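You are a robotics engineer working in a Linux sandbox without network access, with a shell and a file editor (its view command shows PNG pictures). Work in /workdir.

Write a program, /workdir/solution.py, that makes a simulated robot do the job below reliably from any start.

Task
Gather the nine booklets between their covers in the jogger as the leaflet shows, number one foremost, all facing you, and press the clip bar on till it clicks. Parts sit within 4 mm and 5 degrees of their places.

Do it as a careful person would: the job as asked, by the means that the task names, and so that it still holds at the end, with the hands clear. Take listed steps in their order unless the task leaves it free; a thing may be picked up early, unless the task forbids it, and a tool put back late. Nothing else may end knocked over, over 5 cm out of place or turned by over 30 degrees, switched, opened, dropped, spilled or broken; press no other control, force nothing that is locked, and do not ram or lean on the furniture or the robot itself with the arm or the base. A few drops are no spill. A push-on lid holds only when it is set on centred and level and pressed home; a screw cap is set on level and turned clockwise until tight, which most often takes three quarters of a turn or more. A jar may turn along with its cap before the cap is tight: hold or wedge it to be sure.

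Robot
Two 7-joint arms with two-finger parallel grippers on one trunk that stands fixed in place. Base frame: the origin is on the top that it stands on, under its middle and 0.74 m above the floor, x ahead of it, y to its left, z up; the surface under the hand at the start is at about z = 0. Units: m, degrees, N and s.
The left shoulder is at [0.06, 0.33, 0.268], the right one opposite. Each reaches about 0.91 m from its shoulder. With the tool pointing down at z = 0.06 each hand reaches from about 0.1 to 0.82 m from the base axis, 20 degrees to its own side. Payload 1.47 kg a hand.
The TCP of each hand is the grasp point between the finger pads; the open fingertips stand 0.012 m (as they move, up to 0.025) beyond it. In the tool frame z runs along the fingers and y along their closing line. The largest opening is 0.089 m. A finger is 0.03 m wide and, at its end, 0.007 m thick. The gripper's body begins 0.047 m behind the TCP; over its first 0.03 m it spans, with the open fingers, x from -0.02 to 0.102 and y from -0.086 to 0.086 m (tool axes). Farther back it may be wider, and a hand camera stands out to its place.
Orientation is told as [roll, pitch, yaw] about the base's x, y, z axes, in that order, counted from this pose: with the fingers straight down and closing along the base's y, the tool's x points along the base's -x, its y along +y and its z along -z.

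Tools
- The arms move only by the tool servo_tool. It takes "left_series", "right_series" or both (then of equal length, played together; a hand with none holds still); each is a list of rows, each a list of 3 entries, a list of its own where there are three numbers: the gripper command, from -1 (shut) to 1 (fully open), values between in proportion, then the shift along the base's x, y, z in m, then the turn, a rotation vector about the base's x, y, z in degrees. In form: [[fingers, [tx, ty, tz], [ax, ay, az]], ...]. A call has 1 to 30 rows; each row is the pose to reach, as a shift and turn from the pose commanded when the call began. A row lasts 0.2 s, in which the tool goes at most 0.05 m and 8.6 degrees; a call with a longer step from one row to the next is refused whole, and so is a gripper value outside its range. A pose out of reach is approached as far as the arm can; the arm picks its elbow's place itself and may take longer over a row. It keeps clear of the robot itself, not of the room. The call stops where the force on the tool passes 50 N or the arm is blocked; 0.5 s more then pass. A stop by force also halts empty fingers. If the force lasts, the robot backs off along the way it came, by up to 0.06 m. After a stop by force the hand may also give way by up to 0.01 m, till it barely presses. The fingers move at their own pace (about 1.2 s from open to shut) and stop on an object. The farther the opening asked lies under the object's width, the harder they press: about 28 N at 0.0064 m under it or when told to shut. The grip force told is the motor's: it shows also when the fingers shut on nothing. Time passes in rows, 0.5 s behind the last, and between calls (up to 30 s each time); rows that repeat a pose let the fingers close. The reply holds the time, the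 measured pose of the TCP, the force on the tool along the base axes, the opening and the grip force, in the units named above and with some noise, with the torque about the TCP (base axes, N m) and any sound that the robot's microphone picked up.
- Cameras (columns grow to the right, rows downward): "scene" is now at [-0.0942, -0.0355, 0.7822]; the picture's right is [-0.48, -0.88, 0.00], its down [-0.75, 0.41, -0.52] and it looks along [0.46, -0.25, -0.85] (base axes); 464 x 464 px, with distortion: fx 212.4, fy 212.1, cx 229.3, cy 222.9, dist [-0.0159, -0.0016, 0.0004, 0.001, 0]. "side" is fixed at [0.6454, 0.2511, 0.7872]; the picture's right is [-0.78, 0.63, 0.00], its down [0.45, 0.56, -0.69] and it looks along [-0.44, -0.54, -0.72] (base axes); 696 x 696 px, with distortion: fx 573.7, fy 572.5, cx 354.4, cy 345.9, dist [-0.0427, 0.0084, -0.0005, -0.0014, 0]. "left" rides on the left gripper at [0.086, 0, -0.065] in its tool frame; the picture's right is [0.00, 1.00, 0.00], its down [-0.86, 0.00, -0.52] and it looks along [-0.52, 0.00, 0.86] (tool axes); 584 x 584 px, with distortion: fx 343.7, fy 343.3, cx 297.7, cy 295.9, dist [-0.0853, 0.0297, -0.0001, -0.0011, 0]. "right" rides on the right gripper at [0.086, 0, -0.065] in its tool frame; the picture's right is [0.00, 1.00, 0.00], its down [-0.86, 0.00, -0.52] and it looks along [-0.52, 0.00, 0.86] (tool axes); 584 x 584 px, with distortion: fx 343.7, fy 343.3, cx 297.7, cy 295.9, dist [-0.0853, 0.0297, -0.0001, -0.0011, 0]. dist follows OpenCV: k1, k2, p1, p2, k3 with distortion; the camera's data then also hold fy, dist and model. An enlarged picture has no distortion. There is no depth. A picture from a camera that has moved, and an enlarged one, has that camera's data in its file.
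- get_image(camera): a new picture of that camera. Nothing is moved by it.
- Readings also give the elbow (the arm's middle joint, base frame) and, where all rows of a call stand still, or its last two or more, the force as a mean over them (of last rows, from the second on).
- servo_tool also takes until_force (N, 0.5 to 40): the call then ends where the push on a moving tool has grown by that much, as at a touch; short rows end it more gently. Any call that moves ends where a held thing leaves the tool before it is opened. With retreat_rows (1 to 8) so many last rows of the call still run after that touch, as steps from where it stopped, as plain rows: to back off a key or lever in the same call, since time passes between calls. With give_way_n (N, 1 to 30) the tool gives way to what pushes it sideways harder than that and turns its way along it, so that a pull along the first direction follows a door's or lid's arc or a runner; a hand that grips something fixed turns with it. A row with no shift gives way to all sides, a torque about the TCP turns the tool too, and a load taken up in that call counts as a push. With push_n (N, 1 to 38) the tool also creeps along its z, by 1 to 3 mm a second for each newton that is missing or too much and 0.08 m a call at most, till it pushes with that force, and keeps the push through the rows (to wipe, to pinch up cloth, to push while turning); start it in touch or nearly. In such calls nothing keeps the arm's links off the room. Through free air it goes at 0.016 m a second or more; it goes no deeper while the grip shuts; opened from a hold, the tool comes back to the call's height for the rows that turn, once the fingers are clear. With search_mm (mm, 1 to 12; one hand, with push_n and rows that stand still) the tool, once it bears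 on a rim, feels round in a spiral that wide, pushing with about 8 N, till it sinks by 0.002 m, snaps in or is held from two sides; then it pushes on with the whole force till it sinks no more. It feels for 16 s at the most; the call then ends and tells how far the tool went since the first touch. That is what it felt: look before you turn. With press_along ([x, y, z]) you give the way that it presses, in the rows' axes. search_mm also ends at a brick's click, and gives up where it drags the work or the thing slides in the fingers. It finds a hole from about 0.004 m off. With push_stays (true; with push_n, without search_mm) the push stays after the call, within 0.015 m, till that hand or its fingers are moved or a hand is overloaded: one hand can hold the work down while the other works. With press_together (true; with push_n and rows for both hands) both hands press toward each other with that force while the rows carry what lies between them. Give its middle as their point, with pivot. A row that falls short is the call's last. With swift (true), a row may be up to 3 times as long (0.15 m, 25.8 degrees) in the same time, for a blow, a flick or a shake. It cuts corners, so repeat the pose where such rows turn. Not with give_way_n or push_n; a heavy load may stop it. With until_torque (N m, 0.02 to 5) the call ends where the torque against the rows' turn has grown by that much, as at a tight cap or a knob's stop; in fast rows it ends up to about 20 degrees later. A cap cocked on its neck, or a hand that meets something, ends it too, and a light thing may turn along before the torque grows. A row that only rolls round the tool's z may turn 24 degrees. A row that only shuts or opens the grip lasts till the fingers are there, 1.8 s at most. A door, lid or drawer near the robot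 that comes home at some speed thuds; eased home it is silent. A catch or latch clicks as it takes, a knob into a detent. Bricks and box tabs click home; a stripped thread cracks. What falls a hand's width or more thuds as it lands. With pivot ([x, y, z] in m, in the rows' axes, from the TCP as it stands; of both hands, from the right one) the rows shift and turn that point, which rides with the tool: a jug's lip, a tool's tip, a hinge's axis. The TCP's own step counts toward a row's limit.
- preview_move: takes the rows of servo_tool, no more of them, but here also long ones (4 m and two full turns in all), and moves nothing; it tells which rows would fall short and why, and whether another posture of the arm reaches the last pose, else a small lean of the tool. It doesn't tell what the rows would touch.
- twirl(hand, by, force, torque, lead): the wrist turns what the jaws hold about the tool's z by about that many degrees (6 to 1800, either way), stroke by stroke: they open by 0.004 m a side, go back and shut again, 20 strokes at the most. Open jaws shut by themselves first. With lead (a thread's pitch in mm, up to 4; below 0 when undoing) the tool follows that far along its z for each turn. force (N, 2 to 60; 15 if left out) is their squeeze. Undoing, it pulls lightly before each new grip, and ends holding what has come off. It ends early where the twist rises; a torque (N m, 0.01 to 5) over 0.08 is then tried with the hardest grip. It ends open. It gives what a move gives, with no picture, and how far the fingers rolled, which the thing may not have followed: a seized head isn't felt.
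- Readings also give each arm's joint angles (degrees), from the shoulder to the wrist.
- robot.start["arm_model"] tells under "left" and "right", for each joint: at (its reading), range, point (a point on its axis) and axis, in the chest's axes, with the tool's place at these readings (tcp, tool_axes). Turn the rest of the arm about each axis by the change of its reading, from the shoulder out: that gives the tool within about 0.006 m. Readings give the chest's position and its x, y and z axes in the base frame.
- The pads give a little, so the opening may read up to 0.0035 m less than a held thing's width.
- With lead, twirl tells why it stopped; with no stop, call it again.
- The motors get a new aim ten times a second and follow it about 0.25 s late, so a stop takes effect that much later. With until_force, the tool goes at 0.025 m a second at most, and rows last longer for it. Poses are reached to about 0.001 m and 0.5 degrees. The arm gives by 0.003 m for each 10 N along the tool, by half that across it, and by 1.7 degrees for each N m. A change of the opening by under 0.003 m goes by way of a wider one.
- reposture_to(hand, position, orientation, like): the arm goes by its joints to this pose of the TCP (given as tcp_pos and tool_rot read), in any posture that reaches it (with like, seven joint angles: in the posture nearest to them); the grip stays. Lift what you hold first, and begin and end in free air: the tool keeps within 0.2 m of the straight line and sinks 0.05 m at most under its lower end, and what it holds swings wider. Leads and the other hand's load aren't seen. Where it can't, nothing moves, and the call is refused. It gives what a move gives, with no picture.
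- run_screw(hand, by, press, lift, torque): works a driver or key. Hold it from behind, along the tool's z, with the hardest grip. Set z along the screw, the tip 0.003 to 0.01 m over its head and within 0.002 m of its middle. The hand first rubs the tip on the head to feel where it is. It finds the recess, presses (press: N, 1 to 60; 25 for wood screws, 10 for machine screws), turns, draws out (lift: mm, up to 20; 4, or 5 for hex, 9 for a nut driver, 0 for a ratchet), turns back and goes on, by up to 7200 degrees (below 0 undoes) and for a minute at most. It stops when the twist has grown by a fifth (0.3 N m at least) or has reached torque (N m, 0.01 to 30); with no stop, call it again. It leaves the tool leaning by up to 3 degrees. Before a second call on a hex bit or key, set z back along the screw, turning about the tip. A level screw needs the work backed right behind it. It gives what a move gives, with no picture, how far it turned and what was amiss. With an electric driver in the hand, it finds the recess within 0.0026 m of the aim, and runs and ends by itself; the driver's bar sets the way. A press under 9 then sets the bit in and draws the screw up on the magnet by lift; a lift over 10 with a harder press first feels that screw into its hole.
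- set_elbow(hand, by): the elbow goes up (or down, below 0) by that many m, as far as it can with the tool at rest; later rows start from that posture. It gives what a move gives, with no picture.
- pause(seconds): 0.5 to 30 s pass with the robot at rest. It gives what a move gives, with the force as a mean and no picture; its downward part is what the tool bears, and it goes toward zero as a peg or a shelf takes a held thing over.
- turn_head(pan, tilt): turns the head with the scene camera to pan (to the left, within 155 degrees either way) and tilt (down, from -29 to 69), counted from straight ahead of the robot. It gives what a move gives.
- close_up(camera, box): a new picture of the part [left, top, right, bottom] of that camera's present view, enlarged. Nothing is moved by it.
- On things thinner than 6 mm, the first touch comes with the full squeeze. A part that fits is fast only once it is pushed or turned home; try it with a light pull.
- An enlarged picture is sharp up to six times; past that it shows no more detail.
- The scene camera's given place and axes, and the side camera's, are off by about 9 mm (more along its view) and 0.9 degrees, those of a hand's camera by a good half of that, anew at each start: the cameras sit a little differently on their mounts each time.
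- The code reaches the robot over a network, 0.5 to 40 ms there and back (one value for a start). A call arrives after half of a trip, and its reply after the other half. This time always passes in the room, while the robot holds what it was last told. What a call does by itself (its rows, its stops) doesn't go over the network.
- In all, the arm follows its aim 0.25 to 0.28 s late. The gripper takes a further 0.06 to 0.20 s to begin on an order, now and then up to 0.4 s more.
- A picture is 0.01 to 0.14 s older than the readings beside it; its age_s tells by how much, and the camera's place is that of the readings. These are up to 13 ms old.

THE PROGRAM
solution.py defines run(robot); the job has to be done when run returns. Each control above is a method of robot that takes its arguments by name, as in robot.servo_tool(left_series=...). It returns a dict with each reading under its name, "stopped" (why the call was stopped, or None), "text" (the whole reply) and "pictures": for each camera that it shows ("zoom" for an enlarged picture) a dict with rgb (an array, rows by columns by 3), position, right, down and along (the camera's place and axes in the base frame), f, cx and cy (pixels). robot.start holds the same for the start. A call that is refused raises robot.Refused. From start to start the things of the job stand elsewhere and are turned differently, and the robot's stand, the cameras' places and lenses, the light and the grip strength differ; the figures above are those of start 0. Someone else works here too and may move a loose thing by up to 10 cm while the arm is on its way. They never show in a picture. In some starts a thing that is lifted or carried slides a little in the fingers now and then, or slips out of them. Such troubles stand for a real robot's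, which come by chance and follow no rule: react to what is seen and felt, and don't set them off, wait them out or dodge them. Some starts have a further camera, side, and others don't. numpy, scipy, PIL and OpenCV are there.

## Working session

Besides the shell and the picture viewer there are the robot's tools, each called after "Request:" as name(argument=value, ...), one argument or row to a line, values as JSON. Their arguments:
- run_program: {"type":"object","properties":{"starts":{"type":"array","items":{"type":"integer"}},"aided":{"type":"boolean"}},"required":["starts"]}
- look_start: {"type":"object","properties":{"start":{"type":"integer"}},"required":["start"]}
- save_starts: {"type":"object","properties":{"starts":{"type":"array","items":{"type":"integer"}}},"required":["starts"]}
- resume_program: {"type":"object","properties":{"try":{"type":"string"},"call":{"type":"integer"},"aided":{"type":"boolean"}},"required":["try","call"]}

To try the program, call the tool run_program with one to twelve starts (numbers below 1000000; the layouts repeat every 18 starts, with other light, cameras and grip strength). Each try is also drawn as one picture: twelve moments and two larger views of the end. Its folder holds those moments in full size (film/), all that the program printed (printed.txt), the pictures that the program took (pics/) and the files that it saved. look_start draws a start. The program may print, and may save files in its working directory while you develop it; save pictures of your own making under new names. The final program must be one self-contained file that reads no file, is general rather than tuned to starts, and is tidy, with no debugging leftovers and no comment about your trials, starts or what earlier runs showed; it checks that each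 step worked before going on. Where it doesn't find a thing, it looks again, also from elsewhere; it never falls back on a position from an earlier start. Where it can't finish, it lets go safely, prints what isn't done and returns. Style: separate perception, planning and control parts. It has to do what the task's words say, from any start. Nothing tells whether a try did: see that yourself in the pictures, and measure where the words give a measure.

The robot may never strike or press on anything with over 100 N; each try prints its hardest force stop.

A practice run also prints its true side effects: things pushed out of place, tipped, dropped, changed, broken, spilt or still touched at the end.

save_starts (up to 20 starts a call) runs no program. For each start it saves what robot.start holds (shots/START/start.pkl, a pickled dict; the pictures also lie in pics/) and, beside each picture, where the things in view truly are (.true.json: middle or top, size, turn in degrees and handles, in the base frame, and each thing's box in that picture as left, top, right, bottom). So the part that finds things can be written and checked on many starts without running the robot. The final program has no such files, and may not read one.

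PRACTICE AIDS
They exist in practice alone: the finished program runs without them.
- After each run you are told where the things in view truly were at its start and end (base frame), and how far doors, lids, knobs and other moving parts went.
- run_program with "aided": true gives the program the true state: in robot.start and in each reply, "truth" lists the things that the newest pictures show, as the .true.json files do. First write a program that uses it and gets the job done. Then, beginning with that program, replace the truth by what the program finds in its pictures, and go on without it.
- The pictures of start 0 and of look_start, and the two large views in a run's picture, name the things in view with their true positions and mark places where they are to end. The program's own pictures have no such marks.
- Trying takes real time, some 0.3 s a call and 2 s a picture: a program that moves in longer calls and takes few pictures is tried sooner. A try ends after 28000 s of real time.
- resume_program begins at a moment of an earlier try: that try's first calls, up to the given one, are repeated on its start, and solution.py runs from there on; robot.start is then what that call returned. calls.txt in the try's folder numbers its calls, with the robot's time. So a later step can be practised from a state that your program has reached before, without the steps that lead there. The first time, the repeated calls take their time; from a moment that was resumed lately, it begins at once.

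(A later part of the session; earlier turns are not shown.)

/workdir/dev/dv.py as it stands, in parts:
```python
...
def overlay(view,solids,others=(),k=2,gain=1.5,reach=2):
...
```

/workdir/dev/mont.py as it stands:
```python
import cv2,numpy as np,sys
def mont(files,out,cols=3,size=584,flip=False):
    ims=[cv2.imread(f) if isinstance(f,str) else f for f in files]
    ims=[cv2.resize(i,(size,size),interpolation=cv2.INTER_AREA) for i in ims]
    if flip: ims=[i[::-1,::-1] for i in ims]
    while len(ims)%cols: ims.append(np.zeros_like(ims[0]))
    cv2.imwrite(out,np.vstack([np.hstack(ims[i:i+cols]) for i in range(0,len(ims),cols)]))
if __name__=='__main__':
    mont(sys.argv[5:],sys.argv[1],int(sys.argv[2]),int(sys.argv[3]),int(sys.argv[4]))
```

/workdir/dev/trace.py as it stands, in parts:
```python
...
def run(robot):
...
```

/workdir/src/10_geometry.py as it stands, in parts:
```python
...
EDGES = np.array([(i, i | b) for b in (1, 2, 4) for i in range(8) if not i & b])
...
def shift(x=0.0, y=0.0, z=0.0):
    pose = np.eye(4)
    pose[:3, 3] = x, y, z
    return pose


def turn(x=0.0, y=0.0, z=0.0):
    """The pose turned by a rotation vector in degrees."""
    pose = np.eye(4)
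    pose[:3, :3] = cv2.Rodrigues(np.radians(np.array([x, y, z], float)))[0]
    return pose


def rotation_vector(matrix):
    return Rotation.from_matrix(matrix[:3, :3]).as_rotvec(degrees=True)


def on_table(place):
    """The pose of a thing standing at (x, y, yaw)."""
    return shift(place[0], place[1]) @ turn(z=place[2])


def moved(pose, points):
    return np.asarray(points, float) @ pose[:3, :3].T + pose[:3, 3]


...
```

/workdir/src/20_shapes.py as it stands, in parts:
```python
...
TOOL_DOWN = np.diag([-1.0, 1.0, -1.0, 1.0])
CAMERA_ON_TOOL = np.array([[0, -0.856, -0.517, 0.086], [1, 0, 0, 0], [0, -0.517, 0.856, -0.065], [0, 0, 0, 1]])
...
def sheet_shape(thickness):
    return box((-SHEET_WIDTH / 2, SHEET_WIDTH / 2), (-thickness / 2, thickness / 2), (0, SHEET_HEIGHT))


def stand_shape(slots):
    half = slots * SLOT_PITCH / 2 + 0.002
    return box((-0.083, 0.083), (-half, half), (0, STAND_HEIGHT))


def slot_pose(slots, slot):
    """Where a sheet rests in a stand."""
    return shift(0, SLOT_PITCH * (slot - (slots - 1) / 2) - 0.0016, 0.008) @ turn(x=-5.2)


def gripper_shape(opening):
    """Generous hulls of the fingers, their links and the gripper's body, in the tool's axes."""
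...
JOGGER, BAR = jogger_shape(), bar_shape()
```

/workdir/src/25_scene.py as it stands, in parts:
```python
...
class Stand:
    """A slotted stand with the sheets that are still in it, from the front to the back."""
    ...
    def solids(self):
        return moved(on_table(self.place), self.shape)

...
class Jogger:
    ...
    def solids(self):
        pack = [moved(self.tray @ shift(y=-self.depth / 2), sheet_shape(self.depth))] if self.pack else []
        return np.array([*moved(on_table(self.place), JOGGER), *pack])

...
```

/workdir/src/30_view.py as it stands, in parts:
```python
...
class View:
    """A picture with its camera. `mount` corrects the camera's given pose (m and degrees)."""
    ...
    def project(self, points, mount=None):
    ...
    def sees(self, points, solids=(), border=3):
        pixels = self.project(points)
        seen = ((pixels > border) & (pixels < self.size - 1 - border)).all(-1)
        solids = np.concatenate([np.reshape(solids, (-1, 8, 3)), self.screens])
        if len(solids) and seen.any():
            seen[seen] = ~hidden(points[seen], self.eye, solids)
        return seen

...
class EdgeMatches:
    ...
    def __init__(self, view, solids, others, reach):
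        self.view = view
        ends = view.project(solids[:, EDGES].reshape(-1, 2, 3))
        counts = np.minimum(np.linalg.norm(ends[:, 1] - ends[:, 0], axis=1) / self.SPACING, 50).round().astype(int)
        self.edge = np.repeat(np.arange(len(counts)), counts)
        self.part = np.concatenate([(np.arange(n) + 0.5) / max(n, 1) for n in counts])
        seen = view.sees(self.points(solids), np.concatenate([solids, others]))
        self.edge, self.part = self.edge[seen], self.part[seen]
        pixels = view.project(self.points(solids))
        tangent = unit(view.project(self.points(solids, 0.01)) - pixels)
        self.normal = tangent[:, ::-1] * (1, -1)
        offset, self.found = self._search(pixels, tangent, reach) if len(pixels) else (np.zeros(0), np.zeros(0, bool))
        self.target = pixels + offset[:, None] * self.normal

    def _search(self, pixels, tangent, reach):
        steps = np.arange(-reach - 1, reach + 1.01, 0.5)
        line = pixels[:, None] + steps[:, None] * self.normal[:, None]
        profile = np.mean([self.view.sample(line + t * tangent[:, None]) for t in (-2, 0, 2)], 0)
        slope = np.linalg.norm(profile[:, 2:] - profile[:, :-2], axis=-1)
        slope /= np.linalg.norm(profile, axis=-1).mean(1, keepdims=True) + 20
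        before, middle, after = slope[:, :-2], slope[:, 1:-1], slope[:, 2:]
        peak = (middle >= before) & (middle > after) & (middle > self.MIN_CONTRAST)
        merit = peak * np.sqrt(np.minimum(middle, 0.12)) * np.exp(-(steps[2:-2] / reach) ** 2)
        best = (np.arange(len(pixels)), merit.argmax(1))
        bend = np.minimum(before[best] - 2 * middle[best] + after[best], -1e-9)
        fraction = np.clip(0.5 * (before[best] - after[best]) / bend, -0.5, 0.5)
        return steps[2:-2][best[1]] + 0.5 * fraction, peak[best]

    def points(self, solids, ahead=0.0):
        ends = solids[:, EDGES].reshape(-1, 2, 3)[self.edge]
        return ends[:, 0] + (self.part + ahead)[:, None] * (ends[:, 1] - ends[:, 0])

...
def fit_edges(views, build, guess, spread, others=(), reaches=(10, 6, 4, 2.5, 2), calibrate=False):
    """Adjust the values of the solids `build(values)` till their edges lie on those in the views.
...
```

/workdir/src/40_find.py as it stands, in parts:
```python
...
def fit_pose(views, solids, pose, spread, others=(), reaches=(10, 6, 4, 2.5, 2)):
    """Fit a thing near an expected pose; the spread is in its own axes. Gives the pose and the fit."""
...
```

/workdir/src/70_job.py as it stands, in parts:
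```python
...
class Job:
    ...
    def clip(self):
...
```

```bash
cd /workdir && cat >> dev/dv.py <<'E'
def looks(run):
    L=pickle.load(open(f'/workdir/runs/{run}/looks.pkl','rb'))
    F=[f for f in sorted(glob.glob(f'/workdir/runs/{run}/pics/*.png')) if not os.path.basename(f).startswith('000')]
    F=F[len(F)-len(L):]
    for l,f in zip(L,F): l['file']=f;l['T']={t['name'].split()[0]:t for t in l['truth'] or []}
    return {l['n']:l for l in L}
def lview(l,mount=None):
    p=dict(l['pic']);p['rgb']=cv2.imread(l['file'])[...,::-1].copy()
    return View(p,l['pose']@CAMERA_ON_TOOL,l['mount'].copy() if mount is None else mount,moved(l['pose'],gripper_shape(l['width'])))
note=print
E
grep '^#' runs/011_start14/trace.txt | cut -c1-330 | sed 's/Fit(values=array//; s/support=\(0\...\)[0-9]*/\1/' | grep -v hover; python3 - <<'E'
import sys;sys.path.insert(0,'/workdir/dev')
from dv import *
for r in ('011_start0','011_start14'):
    L=looks(r);o=[]
    for n,l in L.items():
        if l['width']<.004 or .025<l['width']<.03:
            c={k:moved(np.linalg.inv(l['pose']),t['centre']) for k,t in l['T'].items()}
            if not c: o.append((n,));continue
            k=min(c,key=lambda k:np.linalg.norm(c[k]-(0,0,.1 if l['width']<.01 else .02)))
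            o.append((n,k[:4],*(c[k]*1e3).round(1).tolist()))
    print(o)
L=looks('011_start0')
mont([L[n]['file'] for n in (216,220,224,230,237,241,245,213)],'v/a.png',4,480)
E
```

```text
# jogger ([  0.3161,   0.1615, -79.0937]), 0.73, count=3236) [ 0.0034 -0.0029 -0.0102 -0.1864 -0.0774 -0.1486]
# stand? ([   0.3538,   -0.1329, -121.1568]), 0.87, count=541)
# stand 6 ([   0.3539,   -0.1339, -121.1555]), 0.82, count=552)
# stand! ([   0.3533,   -0.1337, -121.1623]), 0.66, count=820)
# stand? ([   0.2936,    0.4358, -112.6057]), 0.88, count=362)
# stand 5 ([   0.2936,    0.435 , -112.5058]), 0.82, count=483)
# stand! ([   0.2934,    0.4346, -112.4434]), 0.76, count=759)
# colours [[88, 90, 86], [106, 81, 57], [183, 120, 129], [90, 64, 119], [50, 77, 123], [35, 94, 88], [66, 122, 67], [174, 152, 37], [193, 108, 46], [147, 50, 43], [202, 203, 170]] [0.05 0.11 0.05 0.17 0.17 0.12 0.13 0.06 0.16 0.03 0.06] [ 4  9  2  0  7  5  6 10  1  8  3]
# touch [0.     0.0004 0.0002]
# touch [0.0002 0.0005 0.0002]
# touch [0.0003 0.0007 0.0004]
# touch [-0.0003  0.0007  0.0002]
# touch [-0.0011  0.0003  0.0003]
# touch [-0.0008  0.0011  0.0004]
# touch [-0.0001  0.0011  0.0003]
# touch [0.0007 0.0008 0.0003]
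# touch [-0.0006  0.001   0.0005]
# touch [0.0002 0.0009 0.0002]
# touch [0.001  0.0006 0.0002]
# bar ([ 0.158 ,  0.1214, 88.214 ]), 0.99, count=116)
# grip [  0. -20.   0.]
# bar! ([ 0.1593,  0.1205, 88.0947]), 0.8, count=300)
# 5 [-0.0041  0.0003 -0.0138] False
# 12 [ 0.0001 -0.0003 -0.    ] True
# 20 [ 0.0001 -0.0003  0.0001] False
[(37, 'back', -0.3, -0.5, 98.4), (41, 'back', -0.5, -0.5, 98.9), (54, 'cell', -1.0, 0.5, 98.5), (58, 'cell', -1.1, -0.6, 98.4), (71, 'tiss', -1.1, -0.3, 98.7), (73, 'tiss', -2.3, -7.6, 257.8), (84, 'tiss', -0.3, 0.2, 98.6), (88, 'tiss', 0.8, 0.2, 102.8), (101, 'comp', -0.5, 0.1, 98.3), (105, 'comp', -0.7, -0.3, 98.5), (118, 'stat', -0.9, 0.6, 98.7), (122, 'stat', 0.2, 0.2, 98.8), (135, 'rain', -0.1, 0.0, 98.3), (139, 'rain', 0.2, -0.3, 98.2), (152, 'chem', 1.0, -0.2, 98.7), (156, 'chem', 0.5, -0.4, 99.4), (169, 'bank', 0.1, 0.5, 99.0), (173, 'bank', 0.0, 0.5, 99.1), (186, 'biol', -0.2, 0.2, 98.5), (190, 'biol', 0.2, -0.3, 98.2), (203, 'plan', 0.8, 0.5, 99.2), (207, 'plan', 0.7, -0.0, 99.3), (220, 'fron', -0.5, 0.5, 98.5), (224, 'fron', -0.5, -0.0, 99.1), (241, 'clip', -7.1, -0.3, 21.0), (245, 'clip', -8.2, 0.3, 24.9)]
[(37, 'back', -1.1, 0.1, 98.7), (41, 'back', -0.8, 0.1, 98.8), (54, 'cell', -0.7, -0.1, 98.6), (58, 'cell', -0.3, 0.3, 98.3), (71, 'tiss', -1.7, 0.1, 99.0), (75, 'tiss', -0.9, 0.0, 99.5), (88, 'comp', -0.2, 0.2, 98.3), (92, 'comp', 0.3, 0.2, 98.3), (105, 'stat', -0.4, -0.1, 99.1), (109, 'stat', -0.8, -0.3, 99.2), (122, 'rain', 32.0, -0.0, 93.5), (126, 'rain', 31.6, 0.3, 94.0), (139, 'chem', -0.4, -0.6, 98.5), (143, 'chem', -0.3, 0.3, 99.1), (156, 'bank', -0.2, -0.1, 98.7), (160, 'bank', -0.7, -0.4, 99.4), (173, 'biol', 0.6, -0.0, 98.9), (177, 'biol', -0.1, 0.2, 98.9), (190, 'plan', 0.6, -0.3, 98.5), (194, 'plan', -0.1, -0.1, 99.0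), (207, 'fron', 0.5, -0.6, 98.7), (211, 'fron', 0.2, -0.4, 99.6), (228, 'clip', 5.7, 0.1, 21.1), (232, 'clip', 5.6, -0.3, 20.9)]
```

View /workdir/v/a.png

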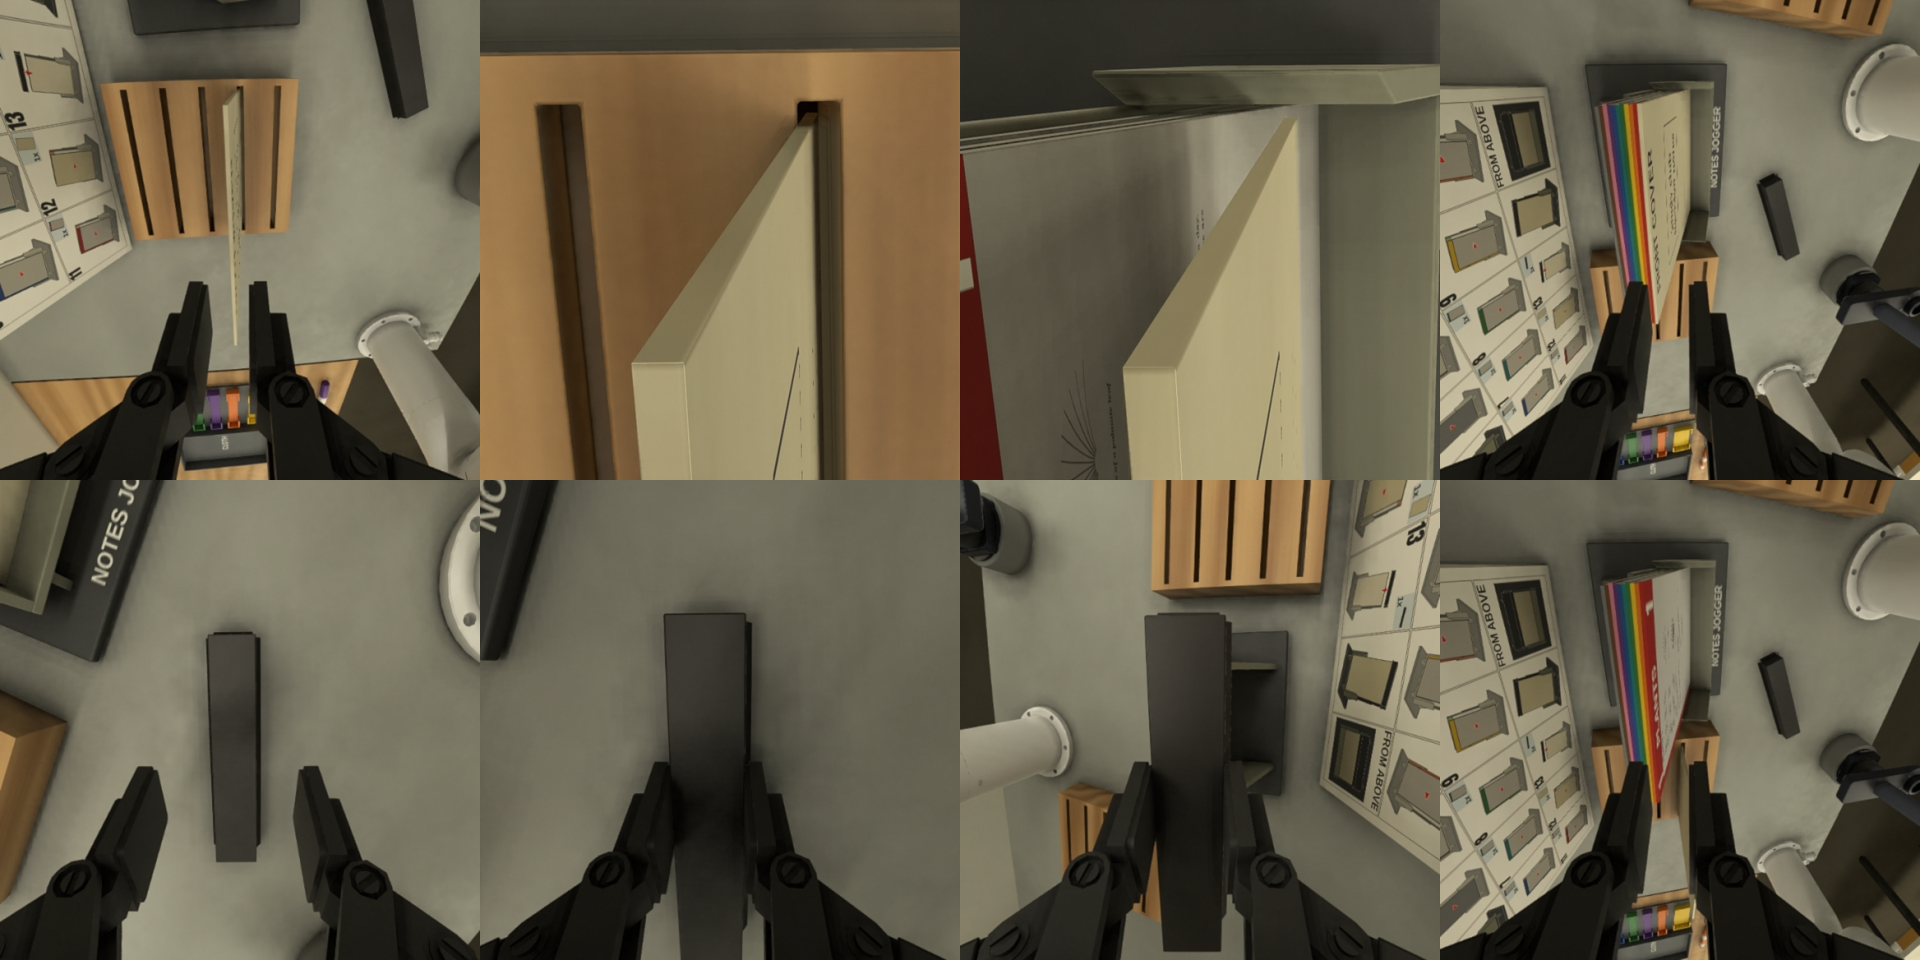

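```bash
cd /workdir && cat > dev/e1.py <<'E'
import sys;sys.path.insert(0,'/workdir/dev')
from dv import *
G=shift(z=.204)@TOOL_DOWN
ims=[]
for r in ('011_start0','011_start14'):
    L=looks(r)
    for n,l in L.items():
        if .0005<l['width']<.004 and (n<110 or n in (122,126)):
            g=G@turn(y=-20) if r.endswith('14') and n in(122,126) else G
            v=lview(l);P=l['pose']@np.linalg.inv(g)@shift(z=.204)
            th=.002 if n<50 else .0022
            S=sheet_shape(th)-(0,0,.204)
            R=[fit_pose([v],S,P@turn(y=k),(.003,.001,.005,.4,5,.4),reaches=(24,16,10,6,4,2.5,2)) for k in (0,-5,5,-10,10)]
            Q,f=max(R,key=lambda r:r[1].merit)
            E=np.linalg.inv(P)@Q
            c=moved(Q,(0,0,-.099));t=min((np.array(t['centre']) for t in l['T'].values()),key=lambda t:np.linalg.norm(t-c))
            print(n,(E[:3,3]*1e3).round(1),rotation_vector(E).round(1),[(round(f.support,2),f.count) for _,f in R],'err',((c-t)@P[:3,:3]*1e3).round(1))
            if (r,n) in(('011_start0',84),('011_start0',88),('011_start14',37),('011_start14',122)): ims.append(overlay(v,moved(Q,S)[None],k=1))
mont(ims,'v/a.png',4,480)
print(looks('011_start0')[88]['T']['tissues'],looks('011_start0')[245]['T']['clip'])
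E
python3 dev/e1.py
```

```text
37 [0.  0.3 1.8] [-0.1  0.  -0. ] [(0.98, 138), (0.19, 113), (0.22, 143), (0.13, 92), (0.28, 86)] err [-0.4  0.7  1.1]
41 [-0.5  0.5  5.8] [-0.1 -0.1 -0.2] [(0.98, 139), (0.15, 128), (0.19, 131), (0.14, 90), (0.3, 64)] err [-0.9  0.8  5.7]
54 [-0.4  0.1  2.9] [-0.1 -0.6 -0.2] [(0.9, 138), (0.21, 117), (0.18, 142), (0.28, 47), (0.24, 89)] err [-0.4 -0.6  2.4]
58 [-0.8  0.5  4.7] [-0.1 -0.4 -0.2] [(0.96, 139), (0.19, 113), (0.22, 129), (0.28, 47), (0.39, 72)] err [-1.2  0.9  4.1]
71 [-0.1  0.3  1.7] [-0.   0.  -0.1] [(0.96, 139), (0.19, 118), (0.18, 145), (0.27, 56), (0.28, 93)] err [-1.2  0.5  1.4]
84 [-0.7  0.2  1.9] [ 0.1 -0.1 -0.1] [(0.97, 138), (0.2, 119), (0.2, 143), (0.28, 47), (0.38, 64)] err [-0.8  0.2  1.5]
88 [-0.7  0.3  3.5] [ 0.1  0.2 -0. ] [(0.74, 140), (0.21, 118), (0.19, 124), (0.19, 53), (0.27, 60)] err [-0.1  0.2  7.3]
101 [-0.3  0.2  2.1] [-0.  -0.1 -0.1] [(0.96, 139), (0.21, 121), (0.2, 144), (0.16, 93), (0.31, 75)] err [-0.6  0.1  1.5]
105 [-0.6  0.6  4. ] [ 0.  -0.1 -0.1] [(0.86, 139), (0.12, 120), (0.17, 145), (0.2, 51), (0.29, 68)] err [-1.2  0.9  3.6]
122 [-0.3  0.4  3.2] [ 0.   0.  -0.1] [(0.83, 139), (0.09, 127), (0.16, 128), (0.14, 57), (0.21, 66)] err [-0.2  0.3  3. ]
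37 [-0.2 -0.3  0.8] [ 0.3 -0.1 -0.1] [(0.96, 140), (0.29, 128), (0.29, 125), (0.31, 70), (0.36, 84)] err [-1.1  0.1  0.5]
41 [-0.4 -0.1  1.5] [-0.  -0.3  0.1] [(0.88, 141), (0.38, 134), (0.88, 141), (0.31, 65), (0.32, 91)] err [-0.7 -0.2  1.3]
54 [ 0.8 -0.4 -3.3] [0.  0.3 0.1] [(0.9, 141), (0.34, 130), (0.89, 141), (0.37, 63), (0.31, 88)] err [-0.5 -0.3 -3.7]
58 [-0.8 -0.   2.8] [-0.  -0.1  0. ] [(0.94, 142), (0.32, 116), (0.93, 142), (0.35, 69), (0.93, 142)] err [-0.9 -0.4  2.1]
71 [ 1.1 -0.5 -1.1] [ 0.  -0.3 -0.1] [(0.87, 140), (0.3, 115), (0.25, 143), (0.31, 70), (0.33, 87)] err [-0.2 -0.5 -1.1]
75 [ 0.3 -0.   1.4] [-0.  -0.1  0.1] [(0.92, 142), (0.37, 120), (0.94, 142), (0.28, 67), (0.34, 106)] err [-0.4 -0.1  1.9]
88 [-0.7 -0.2  1.9] [ 0.1  0.1 -0.1] [(0.92, 142), (0.29, 122), (0.92, 142), (0.36, 64), (0.4, 72)] err [-1.1 -0.1  1.2]
92 [-0.4  0.1  0.5] [0.1 0.5 0.2] [(0.8, 142), (0.26, 128), (0.86, 142), (0.3, 70), (0.44, 71)] err [-0.9  0.1 -0.3]
105 [-0.2 -0.5  0.3] [ 0.  -0.1 -0.2] [(0.94, 142), (0.36, 111), (0.28, 145), (0.3, 70), (0.38, 80)] err [-0.4 -0.4  0.4]
109 [-0.6 -0.1  2.1] [-0.  -0.3  0. ] [(0.95, 142), (0.36, 122), (0.95, 142), (0.33, 69), (0.33, 113)] err [-0.9  0.2  2.3]
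122 [ 1.9 -0.2  1.5] [-0.2 -1.2  0.1] [(0.95, 188), (0.91, 189), (0.95, 188), (0.55, 194), (0.65, 139)] err [ 2.  -0.4  1.3]
126 [ 0.6 -0.1  1.3] [-0.  -0.3  0. ] [(0.97, 188), (0.66, 187), (0.98, 189), (0.61, 174), (0.97, 189)] err [-1.4 -0.5  1.4]
{'name': 'tissues booklet', 'centre': [0.397, -0.242, 0.229], 'size': [0.148, 0.002, 0.21], 'yaw': -86.0, 'tilt': 8, 'foot_top_z': [0.125, 0.333]} {'name': 'clip bar', 'centre': [0.437, -0.238, 0.244], 'size': [0.159, 0.036, 0.022], 'yaw': 93.0, 'tilt': 20, 'foot_top_z': [0.225, 0.264]}
```

View /workdir/v/a.png

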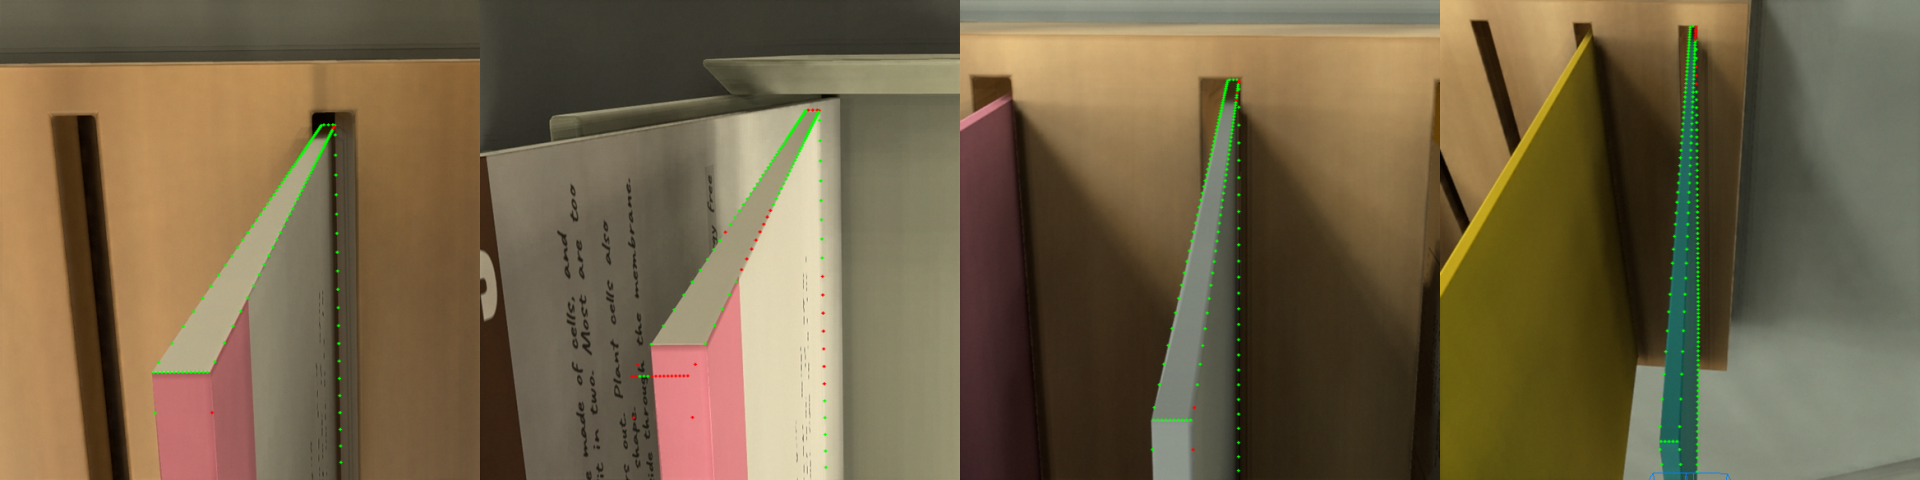

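```bash
cd /workdir && python3 - <<'E'
s=open('src/30_view.py').read()
a=s.index('        ends = view.project(solids[:, EDGES]');b=s.index('        seen = view.sees(self.points(solids)')
s=s[:a]+'''        self.edge, self.part = self._spread(solids)
'''+s[b:]
s=s.replace('''    def _search(self, pixels''','''    def _spread(self, solids):
        """Pairs of an edge and a part of its length, evenly spaced in the picture."""
        ends = solids[:, EDGES].reshape(-1, 2, 1, 3)
        marks = np.linspace(0, 1, 17)
        pixels = np.clip(self.view.project(ends[:, 0] + marks[:, None] * (ends[:, 1] - ends[:, 0])), 0, self.view.size)
        lengths = np.pad(np.linalg.norm(np.diff(pixels, axis=1), axis=2).cumsum(1), ((0, 0), (1, 0)))
        counts = np.round(lengths[:, -1] / self.SPACING).astype(int)
        parts = [np.interp((np.arange(n) + 0.5) * run[-1] / max(n, 1), run, marks) for n, run in zip(counts, lengths)]
        return np.repeat(np.arange(len(counts)), counts), np.concatenate(parts)

    def _search(self, pixels''')
open('src/30_view.py','w').write(s)
s=open('dev/e1.py').read()
s=s.replace("P@turn(y=k),(.003,.001,.005,.4,5,.4),reaches=(24,16,10,6,4,2.5,2)) for k in (0,-5,5,-10,10)]","P@turn(y=k)@shift(z=-z),(.002,.001,.003,.4,2,.4),reaches=(24,14,8,4,2.5,2)) for k in (0,-2,2,-4,4,-6,6) for z in (0,.005)]").replace("[(round(f.support,2),f.count) for _,f in R]","f.count,[int(f.support*100) for _,f in R]").replace("n<110","(n<60 or n in(84,88))")
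open('dev/e1.py','w').write(s)
E
time python3 dev/e1.py; python3 - <<'E'
import sys;sys.path.insert(0,'/workdir/dev')
from dv import *
for r,pl in (('011_start0',[(5,[0.3874,-0.0155,-89.11]),(6,[0.2391,-0.4783,-92.591])]),('011_start14',[(6,[0.3533,-0.1337,-121.16]),(5,[0.2934,0.4346,-112.44])])):
    L=list(looks(r).values())
    for l,(n,p) in zip((L[8],L[10]),pl):
        v=lview(l);st=Stand(n,p)
        def build(at):
            return moved(on_table(at),np.array([stand_shape(n)]+[moved(slot_pose(n,i)@shift(at[3+n+i])@turn(x=at[3+i],z=at[3+2*n+i]),sheet_shape(.0022)) for i in range(n)]))
        f=fit_edges([v],build,np.r_[p,np.zeros(3*n)],np.r_[.002,.002,.5,[.5]*n,[.001]*n,[.5]*n],reaches=(4,3,2.5,2,2))
        print(f.values[:3],f.values[3:3+n].round(2),(f.values[3+n:3+2*n]*1e3).round(1),f.values[3+2*n:].round(1),round(f.support,2))
E
```

```text
37 [0.1 0.3 1.7] [-0.1  0.  -0. ] 266 [99, 99, 99, 47, 99, 99, 40, 34, 35, 41, 38, 30, 30, 38] err [-0.3  0.7  1. ]
41 [-0.6  0.4  5.3] [-0.1 -0.1 -0.3] 267 [93, 92, 93, 78, 48, 39, 43, 33, 30, 37, 37, 32, 30, 36] err [-0.9  0.8  5.2]
54 [-0.3  0.1  2.7] [-0.1 -0.6 -0.2] 258 [95, 93, 89, 87, 56, 40, 43, 36, 27, 35, 40, 55, 22, 24] err [-0.3 -0.6  2.2]
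58 [-0.3  0.1  1.7] [-0.  -0.3 -0.2] 262 [88, 89, 88, 89, 49, 44, 40, 40, 30, 39, 40, 58, 30, 39] err [-0.9  0.7  1.1]
84 [-0.7  0.2  2. ] [ 0.1 -0.1 -0.1] 264 [95, 95, 50, 45, 95, 95, 38, 39, 34, 42, 38, 46, 28, 35] err [-0.8  0.2  1.6]
88 [-1.1  0.6  0.2] [ 0.   0.  -0.1] 272 [62, 77, 78, 75, 30, 40, 39, 32, 25, 25, 36, 32, 23, 24] err [-0.3  0.4  4. ]
122 [-0.   0.3  1.8] [ 0.1  0.1 -0.1] 269 [76, 75, 76, 59, 33, 31, 22, 17, 23, 30, 16, 39, 21, 28] err [-0.   0.2  1.6]
37 [-0.5 -0.2  3. ] [ 0.1 -1.  -0.1] 272 [84, 80, 89, 86, 84, 80, 88, 86, 88, 72, 53, 47, 40, 41] err [ 0.2 -0.2  2.7]
41 [ 0.  -0.2 -0.2] [ 0. -0. -0.] 286 [84, 84, 84, 85, 84, 83, 55, 54, 83, 80, 55, 50, 83, 79] err [-0.7 -0.3 -0.4]
54 [ 1.3 -0.6 -5.7] [0.1 0.6 0. ] 289 [83, 92, 78, 85, 85, 91, 51, 50, 84, 92, 51, 48, 51, 90] err [-0.5 -0.4 -6.1]
58 [-0.7 -0.1  2.4] [ 0.  -0.1  0. ] 289 [96, 96, 96, 96, 96, 95, 50, 51, 96, 96, 49, 49, 96, 96] err [-0.9 -0.4  1.7]
88 [-0.7 -0.2  1.9] [ 0.1  0.1 -0.1] 287 [93, 83, 94, 73, 93, 92, 76, 73, 93, 91, 40, 48, 93, 79] err [-1.1 -0.1  1.3]
122 [ 3.1 -0.3  0.3] [-0.1 -0.9  0.1] 334 [96, 94, 96, 95, 96, 89, 96, 91, 92, 81, 88, 80, 85, 80] err [ 2.7 -0.5  0.1]
126 [ 1.2 -0.2 -0.8] [ 0.   1.  -0.1] 346 [97, 97, 97, 94, 97, 97, 97, 84, 94, 97, 97, 86, 94, 97] err [-3.  -0.6 -0.7]
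{'name': 'tissues booklet', 'centre': [0.397, -0.242, 0.229], 'size': [0.148, 0.002, 0.21], 'yaw': -86.0, 'tilt': 8, 'foot_top_z': [0.125, 0.333]} {'name': 'clip bar', 'centre': [0.437, -0.238, 0.244], 'size': [0.159, 0.036, 0.022], 'yaw': 93.0, 'tilt': 20, 'foot_top_z': [0.225, 0.264]}
[  0.3866  -0.0156 -89.1428] [-0.06 -0.42 -0.21 -0.22 -0.27] [ 0.  -0.1 -0.3 -0.2 -0.1] [-0. -0.  0. -0. -0.] 0.96
[  0.2389  -0.4782 -92.5552] [-0.01 -0.06 -0.1   0.13 -0.21 -0.26] [ 0.1 -0.  -0.  -0.2  0.1  0. ] [ 0.1  0.   0.   0.  -0.  -0. ] 0.92
[   0.3529   -0.1335 -121.127 ] [-0.06 -0.11 -0.16  0.09 -0.28 -0.33] [-0.  -0.  -0.  -0.  -0.1 -0.1] [-0. -0.  0. -0. -0. -0.] 0.9
[   0.2934    0.4346 -112.5058] [ 0.16 -0.17  0.07  0.02 -0.03] [-0.   0.  -0.4 -0.4 -0.4] [-0.1 -0.  -0.  -0.  -0. ] 0.94
real	0m4.510s
user	0m4.537s
sys	0m0.113s
```

```bash
cd /workdir && sed -i "s/if (r,n) in((.*)): ims/if (r,n) in(('011_start0',122),('011_start0',88),('011_start14',54),('011_start14',126)): ims/" dev/e1.py && python3 dev/e1.py >/dev/null; python3 - <<'E'
import sys;sys.path.insert(0,'/workdir/dev')
from dv import *
a=cv2.imread('v/a.png')
mont([looks('011_start0')[122]['file'],looks('011_start0')[73]['file'],looks('011_start14')[41]['file'],looks('011_start14')[126]['file']],'v/b.png',4,480)
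cv2.imwrite('v/a.png',np.vstack([a,cv2.imread('v/b.png')]))
E
```

```text
(no output)
```

View /workdir/v/a.png

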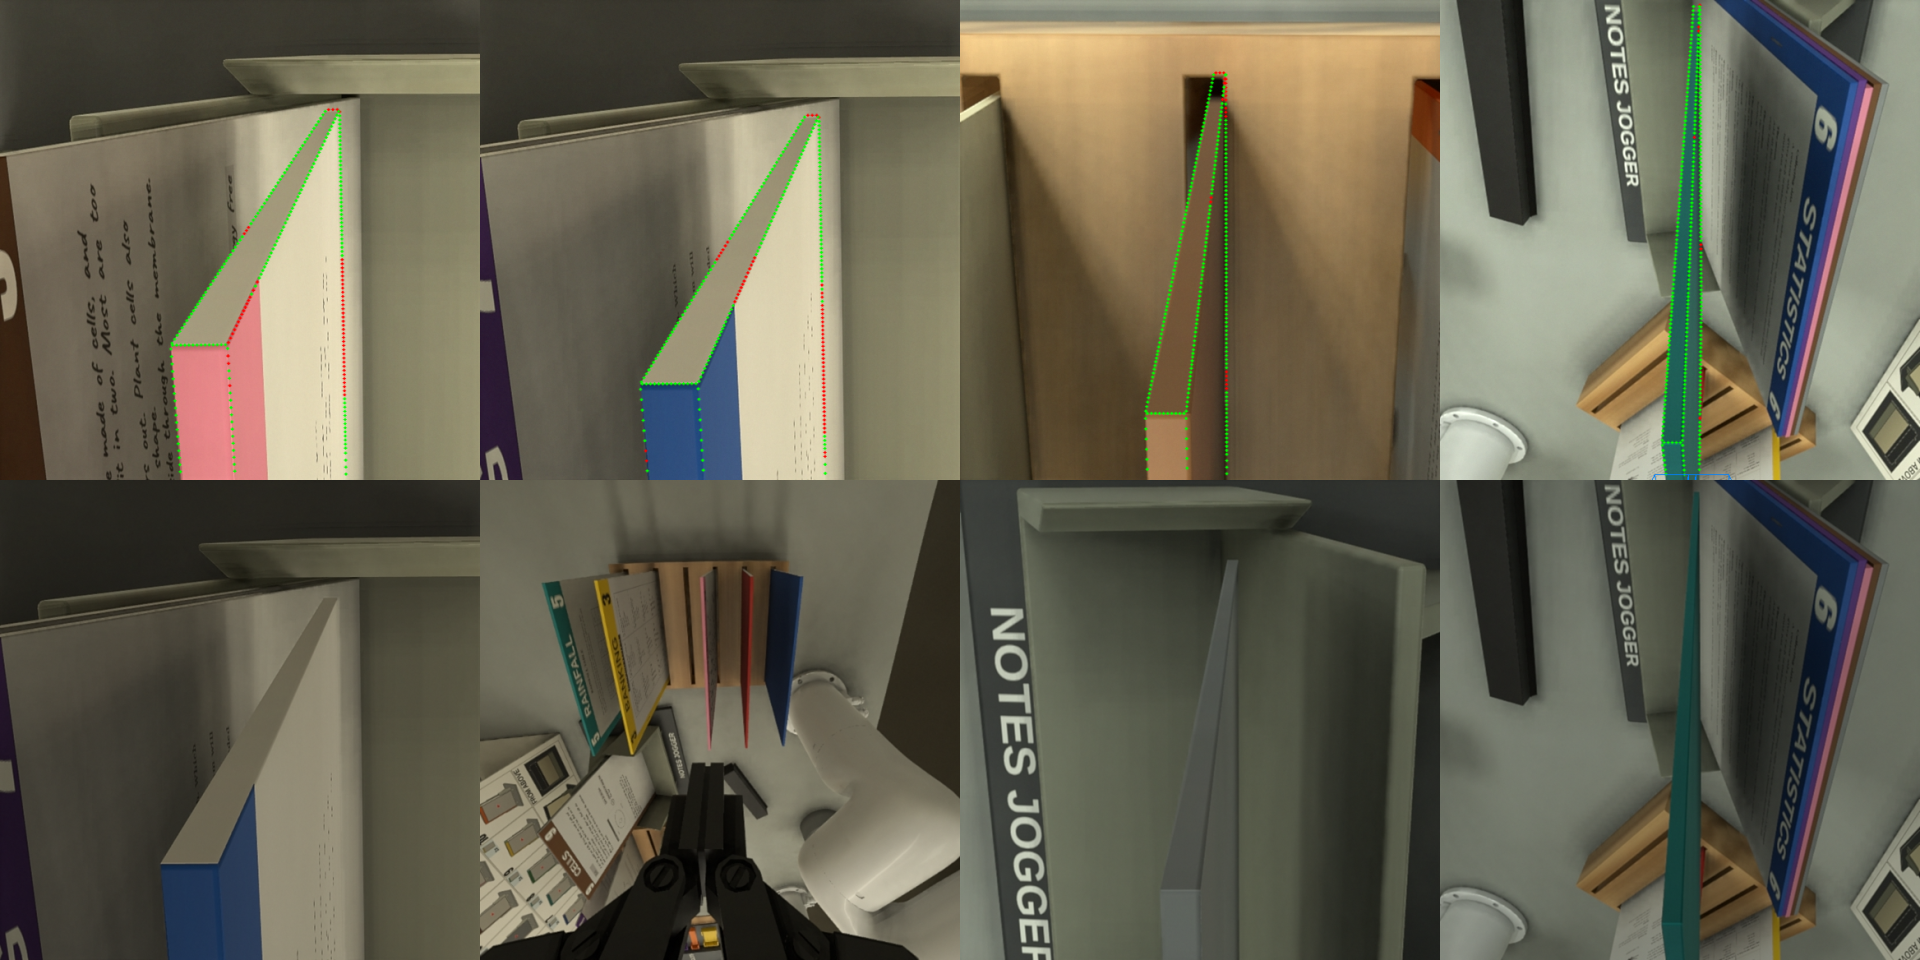

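```bash
cd /workdir && wc -l src/*.py && ls runs | tail -4 && grep -n "_spread" src/30_view.py && cat src/40_find.py | head -5
```

```text
   23 src/00_head.py
   99 src/10_geometry.py
   63 src/20_shapes.py
   80 src/25_scene.py
  174 src/30_view.py
   83 src/35_search.py
   48 src/40_find.py
   59 src/50_kin.py
   77 src/55_plan.py
   90 src/60_arm.py
  189 src/70_job.py
  985 total
010_start4
010_start6
011_start0
011_start14
86:        self.edge, self.part = self._spread(solids)
95:    def _spread(self, solids):
def find_black(view, solids, others=(), support=0.55):
    """The best fit of a thing whose first solid is black, or None."""
    for fit in search(view, solids, others):
        if fit.support > support and looks_black(view, moved(on_table(fit.values), solids), others):
            return fit
```

```bash
cd /workdir && cat > dev/e2.py <<'E'
import sys;sys.path.insert(0,'/workdir/dev')
from dv import *
for r,ns,tilt in (('011_start0',(241,245),20),('011_start14',(228,232),-20)):
    L=looks(r)
    for n in ns:
        l=L[n];v=lview(l);g=shift(z=.033)@TOOL_DOWN@turn(y=tilt)
        P=l['pose']@np.linalg.inv(g)@shift(z=.033);S=BAR-(0,0,.033)
        R=[fit_pose([v],S,P@turn(y=k)@shift(z=-z),(.002,.001,.003,.4,2,.4),reaches=(24,14,8,4,2.5,2)) for k in (0,-2,2,-4,4,-6,6) for z in (0,.005)]
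        Q,f=max(R,key=lambda r:r[1].merit);E=np.linalg.inv(P)@Q
        print(n,(E[:3,3]*1e3).round(1),rotation_vector(E).round(1),f.count,[int(f.support*100) for _,f in R],'err',((moved(Q,(0,0,-.022))-l['T']['clip']['centre'])@P[:3,:3]*1e3).round(1))
E
python3 dev/e2.py; sed -n '/^6[89] /,/^7[0-4] get/p' runs/011_start0/trace.txt | cut -c1-260; grep -h -B3 "left the tool" runs/00*/trace.txt | cut -c1-230
```

```text
241 [-0.4 -0.1 -0.8] [ 0.1  1.2 -0.4] 170 [89, 90, 89, 85, 90, 91, 88, 85, 90, 91, 72, 80, 90, 91] err [-0.3  0.2 -0.6]
245 [-0.7  0.2 -3.2] [ 0.1  1.8 -0.1] 178 [89, 89, 88, 89, 89, 89, 81, 91, 89, 89, 78, 87, 89, 89] err [-0.5 -0.   1. ]
228 [ 0.9  0.  -0.3] [-0.  -1.  -0.1] 257 [77, 80, 77, 48, 73, 68, 70, 50, 67, 76, 73, 51, 70, 78] err [-0.5 -0.1 -0.5]
232 [ 0.5 -0.1 -0. ] [-0.1 -0.7  0.1] 259 [71, 69, 70, 70, 56, 71, 69, 44, 51, 71, 69, 45, 57, 62] err [-1.   0.1 -0.4]
68 servo r 110.2  [0.2417,-0.4795,0.2504] [5.1,-0.1,87.4] [-0.4,-0.4,0.1] [0.02,0.01,0.01] 0.0159 0.0 [-36,-46,-1,150,-3,80,57]  
69 servo r 112.9 {'until_force': 5} [0.2374,-0.4796,0.2114] [5.1,-0.1,87.4] [0.6,-0.6,0.3] [0.02,0.02,0.03] 0.0159 0.1 [-36,-46,-1,156,-4,74,57]  
70 servo r 114.7  [0.2374,-0.4796,0.2113] [5.1,-0.1,87.5] [-0.3,0.0,-0.7] [0.0,0.02,-0.01] 0.0023 24.5 [-36,-46,-1,156,-4,74,57]  
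71 close_up {'camera': 'right', 'box': [212, 86, 322, 196]} 
72 servo r 116.5  [0.2411,-0.4795,0.3706] [4.4,0.3,87.4] [-0.8,-0.2,2.5] [-0.08,-0.1,0.02] 0.0 22.9 [-36,-43,0,129,-3,98,56] STOP ['stopped in row 7 (right hand): the held thing left the tool']
#! booklet 8: stopped in row 7 (right hand): the held thing left the tool
73 get_image {'camera': 'right'} 
29 repos r 65.5  [0.4032,-0.3635,0.3068] [-5.3,0.0,-112.1] [0.0,-0.5,-0.4] [-0.01,-0.03,0.0] 0.016 0.1 [-6,-22,-1,125,1,82,-74]  
30 servo r 69.3  [0.3946,-0.3619,0.217] [-5.3,0.0,-112.2] [-0.1,0.3,0.5] [0.0,-0.01,-0.05] 0.016 0.1 [-5,-21,-1,139,1,67,-74]  
31 servo r 71.1  [0.3946,-0.3619,0.2169] [-5.3,0.0,-112.2] [0.6,0.4,-0.2] [-0.01,-0.03,0.03] 0.0018 23.9 [-5,-21,-1,139,1,67,-74]  
32 servo r 72.9  [0.4088,-0.3672,0.3864] [-4.6,0.2,-112.2] [-0.1,0.2,2.6] [0.03,-0.09,0.03] 0.0 22.4 [-4,-20,-2,110,1,94,-74] STOP ['stopped in row 7 (right hand): the held thing left the tool']
```

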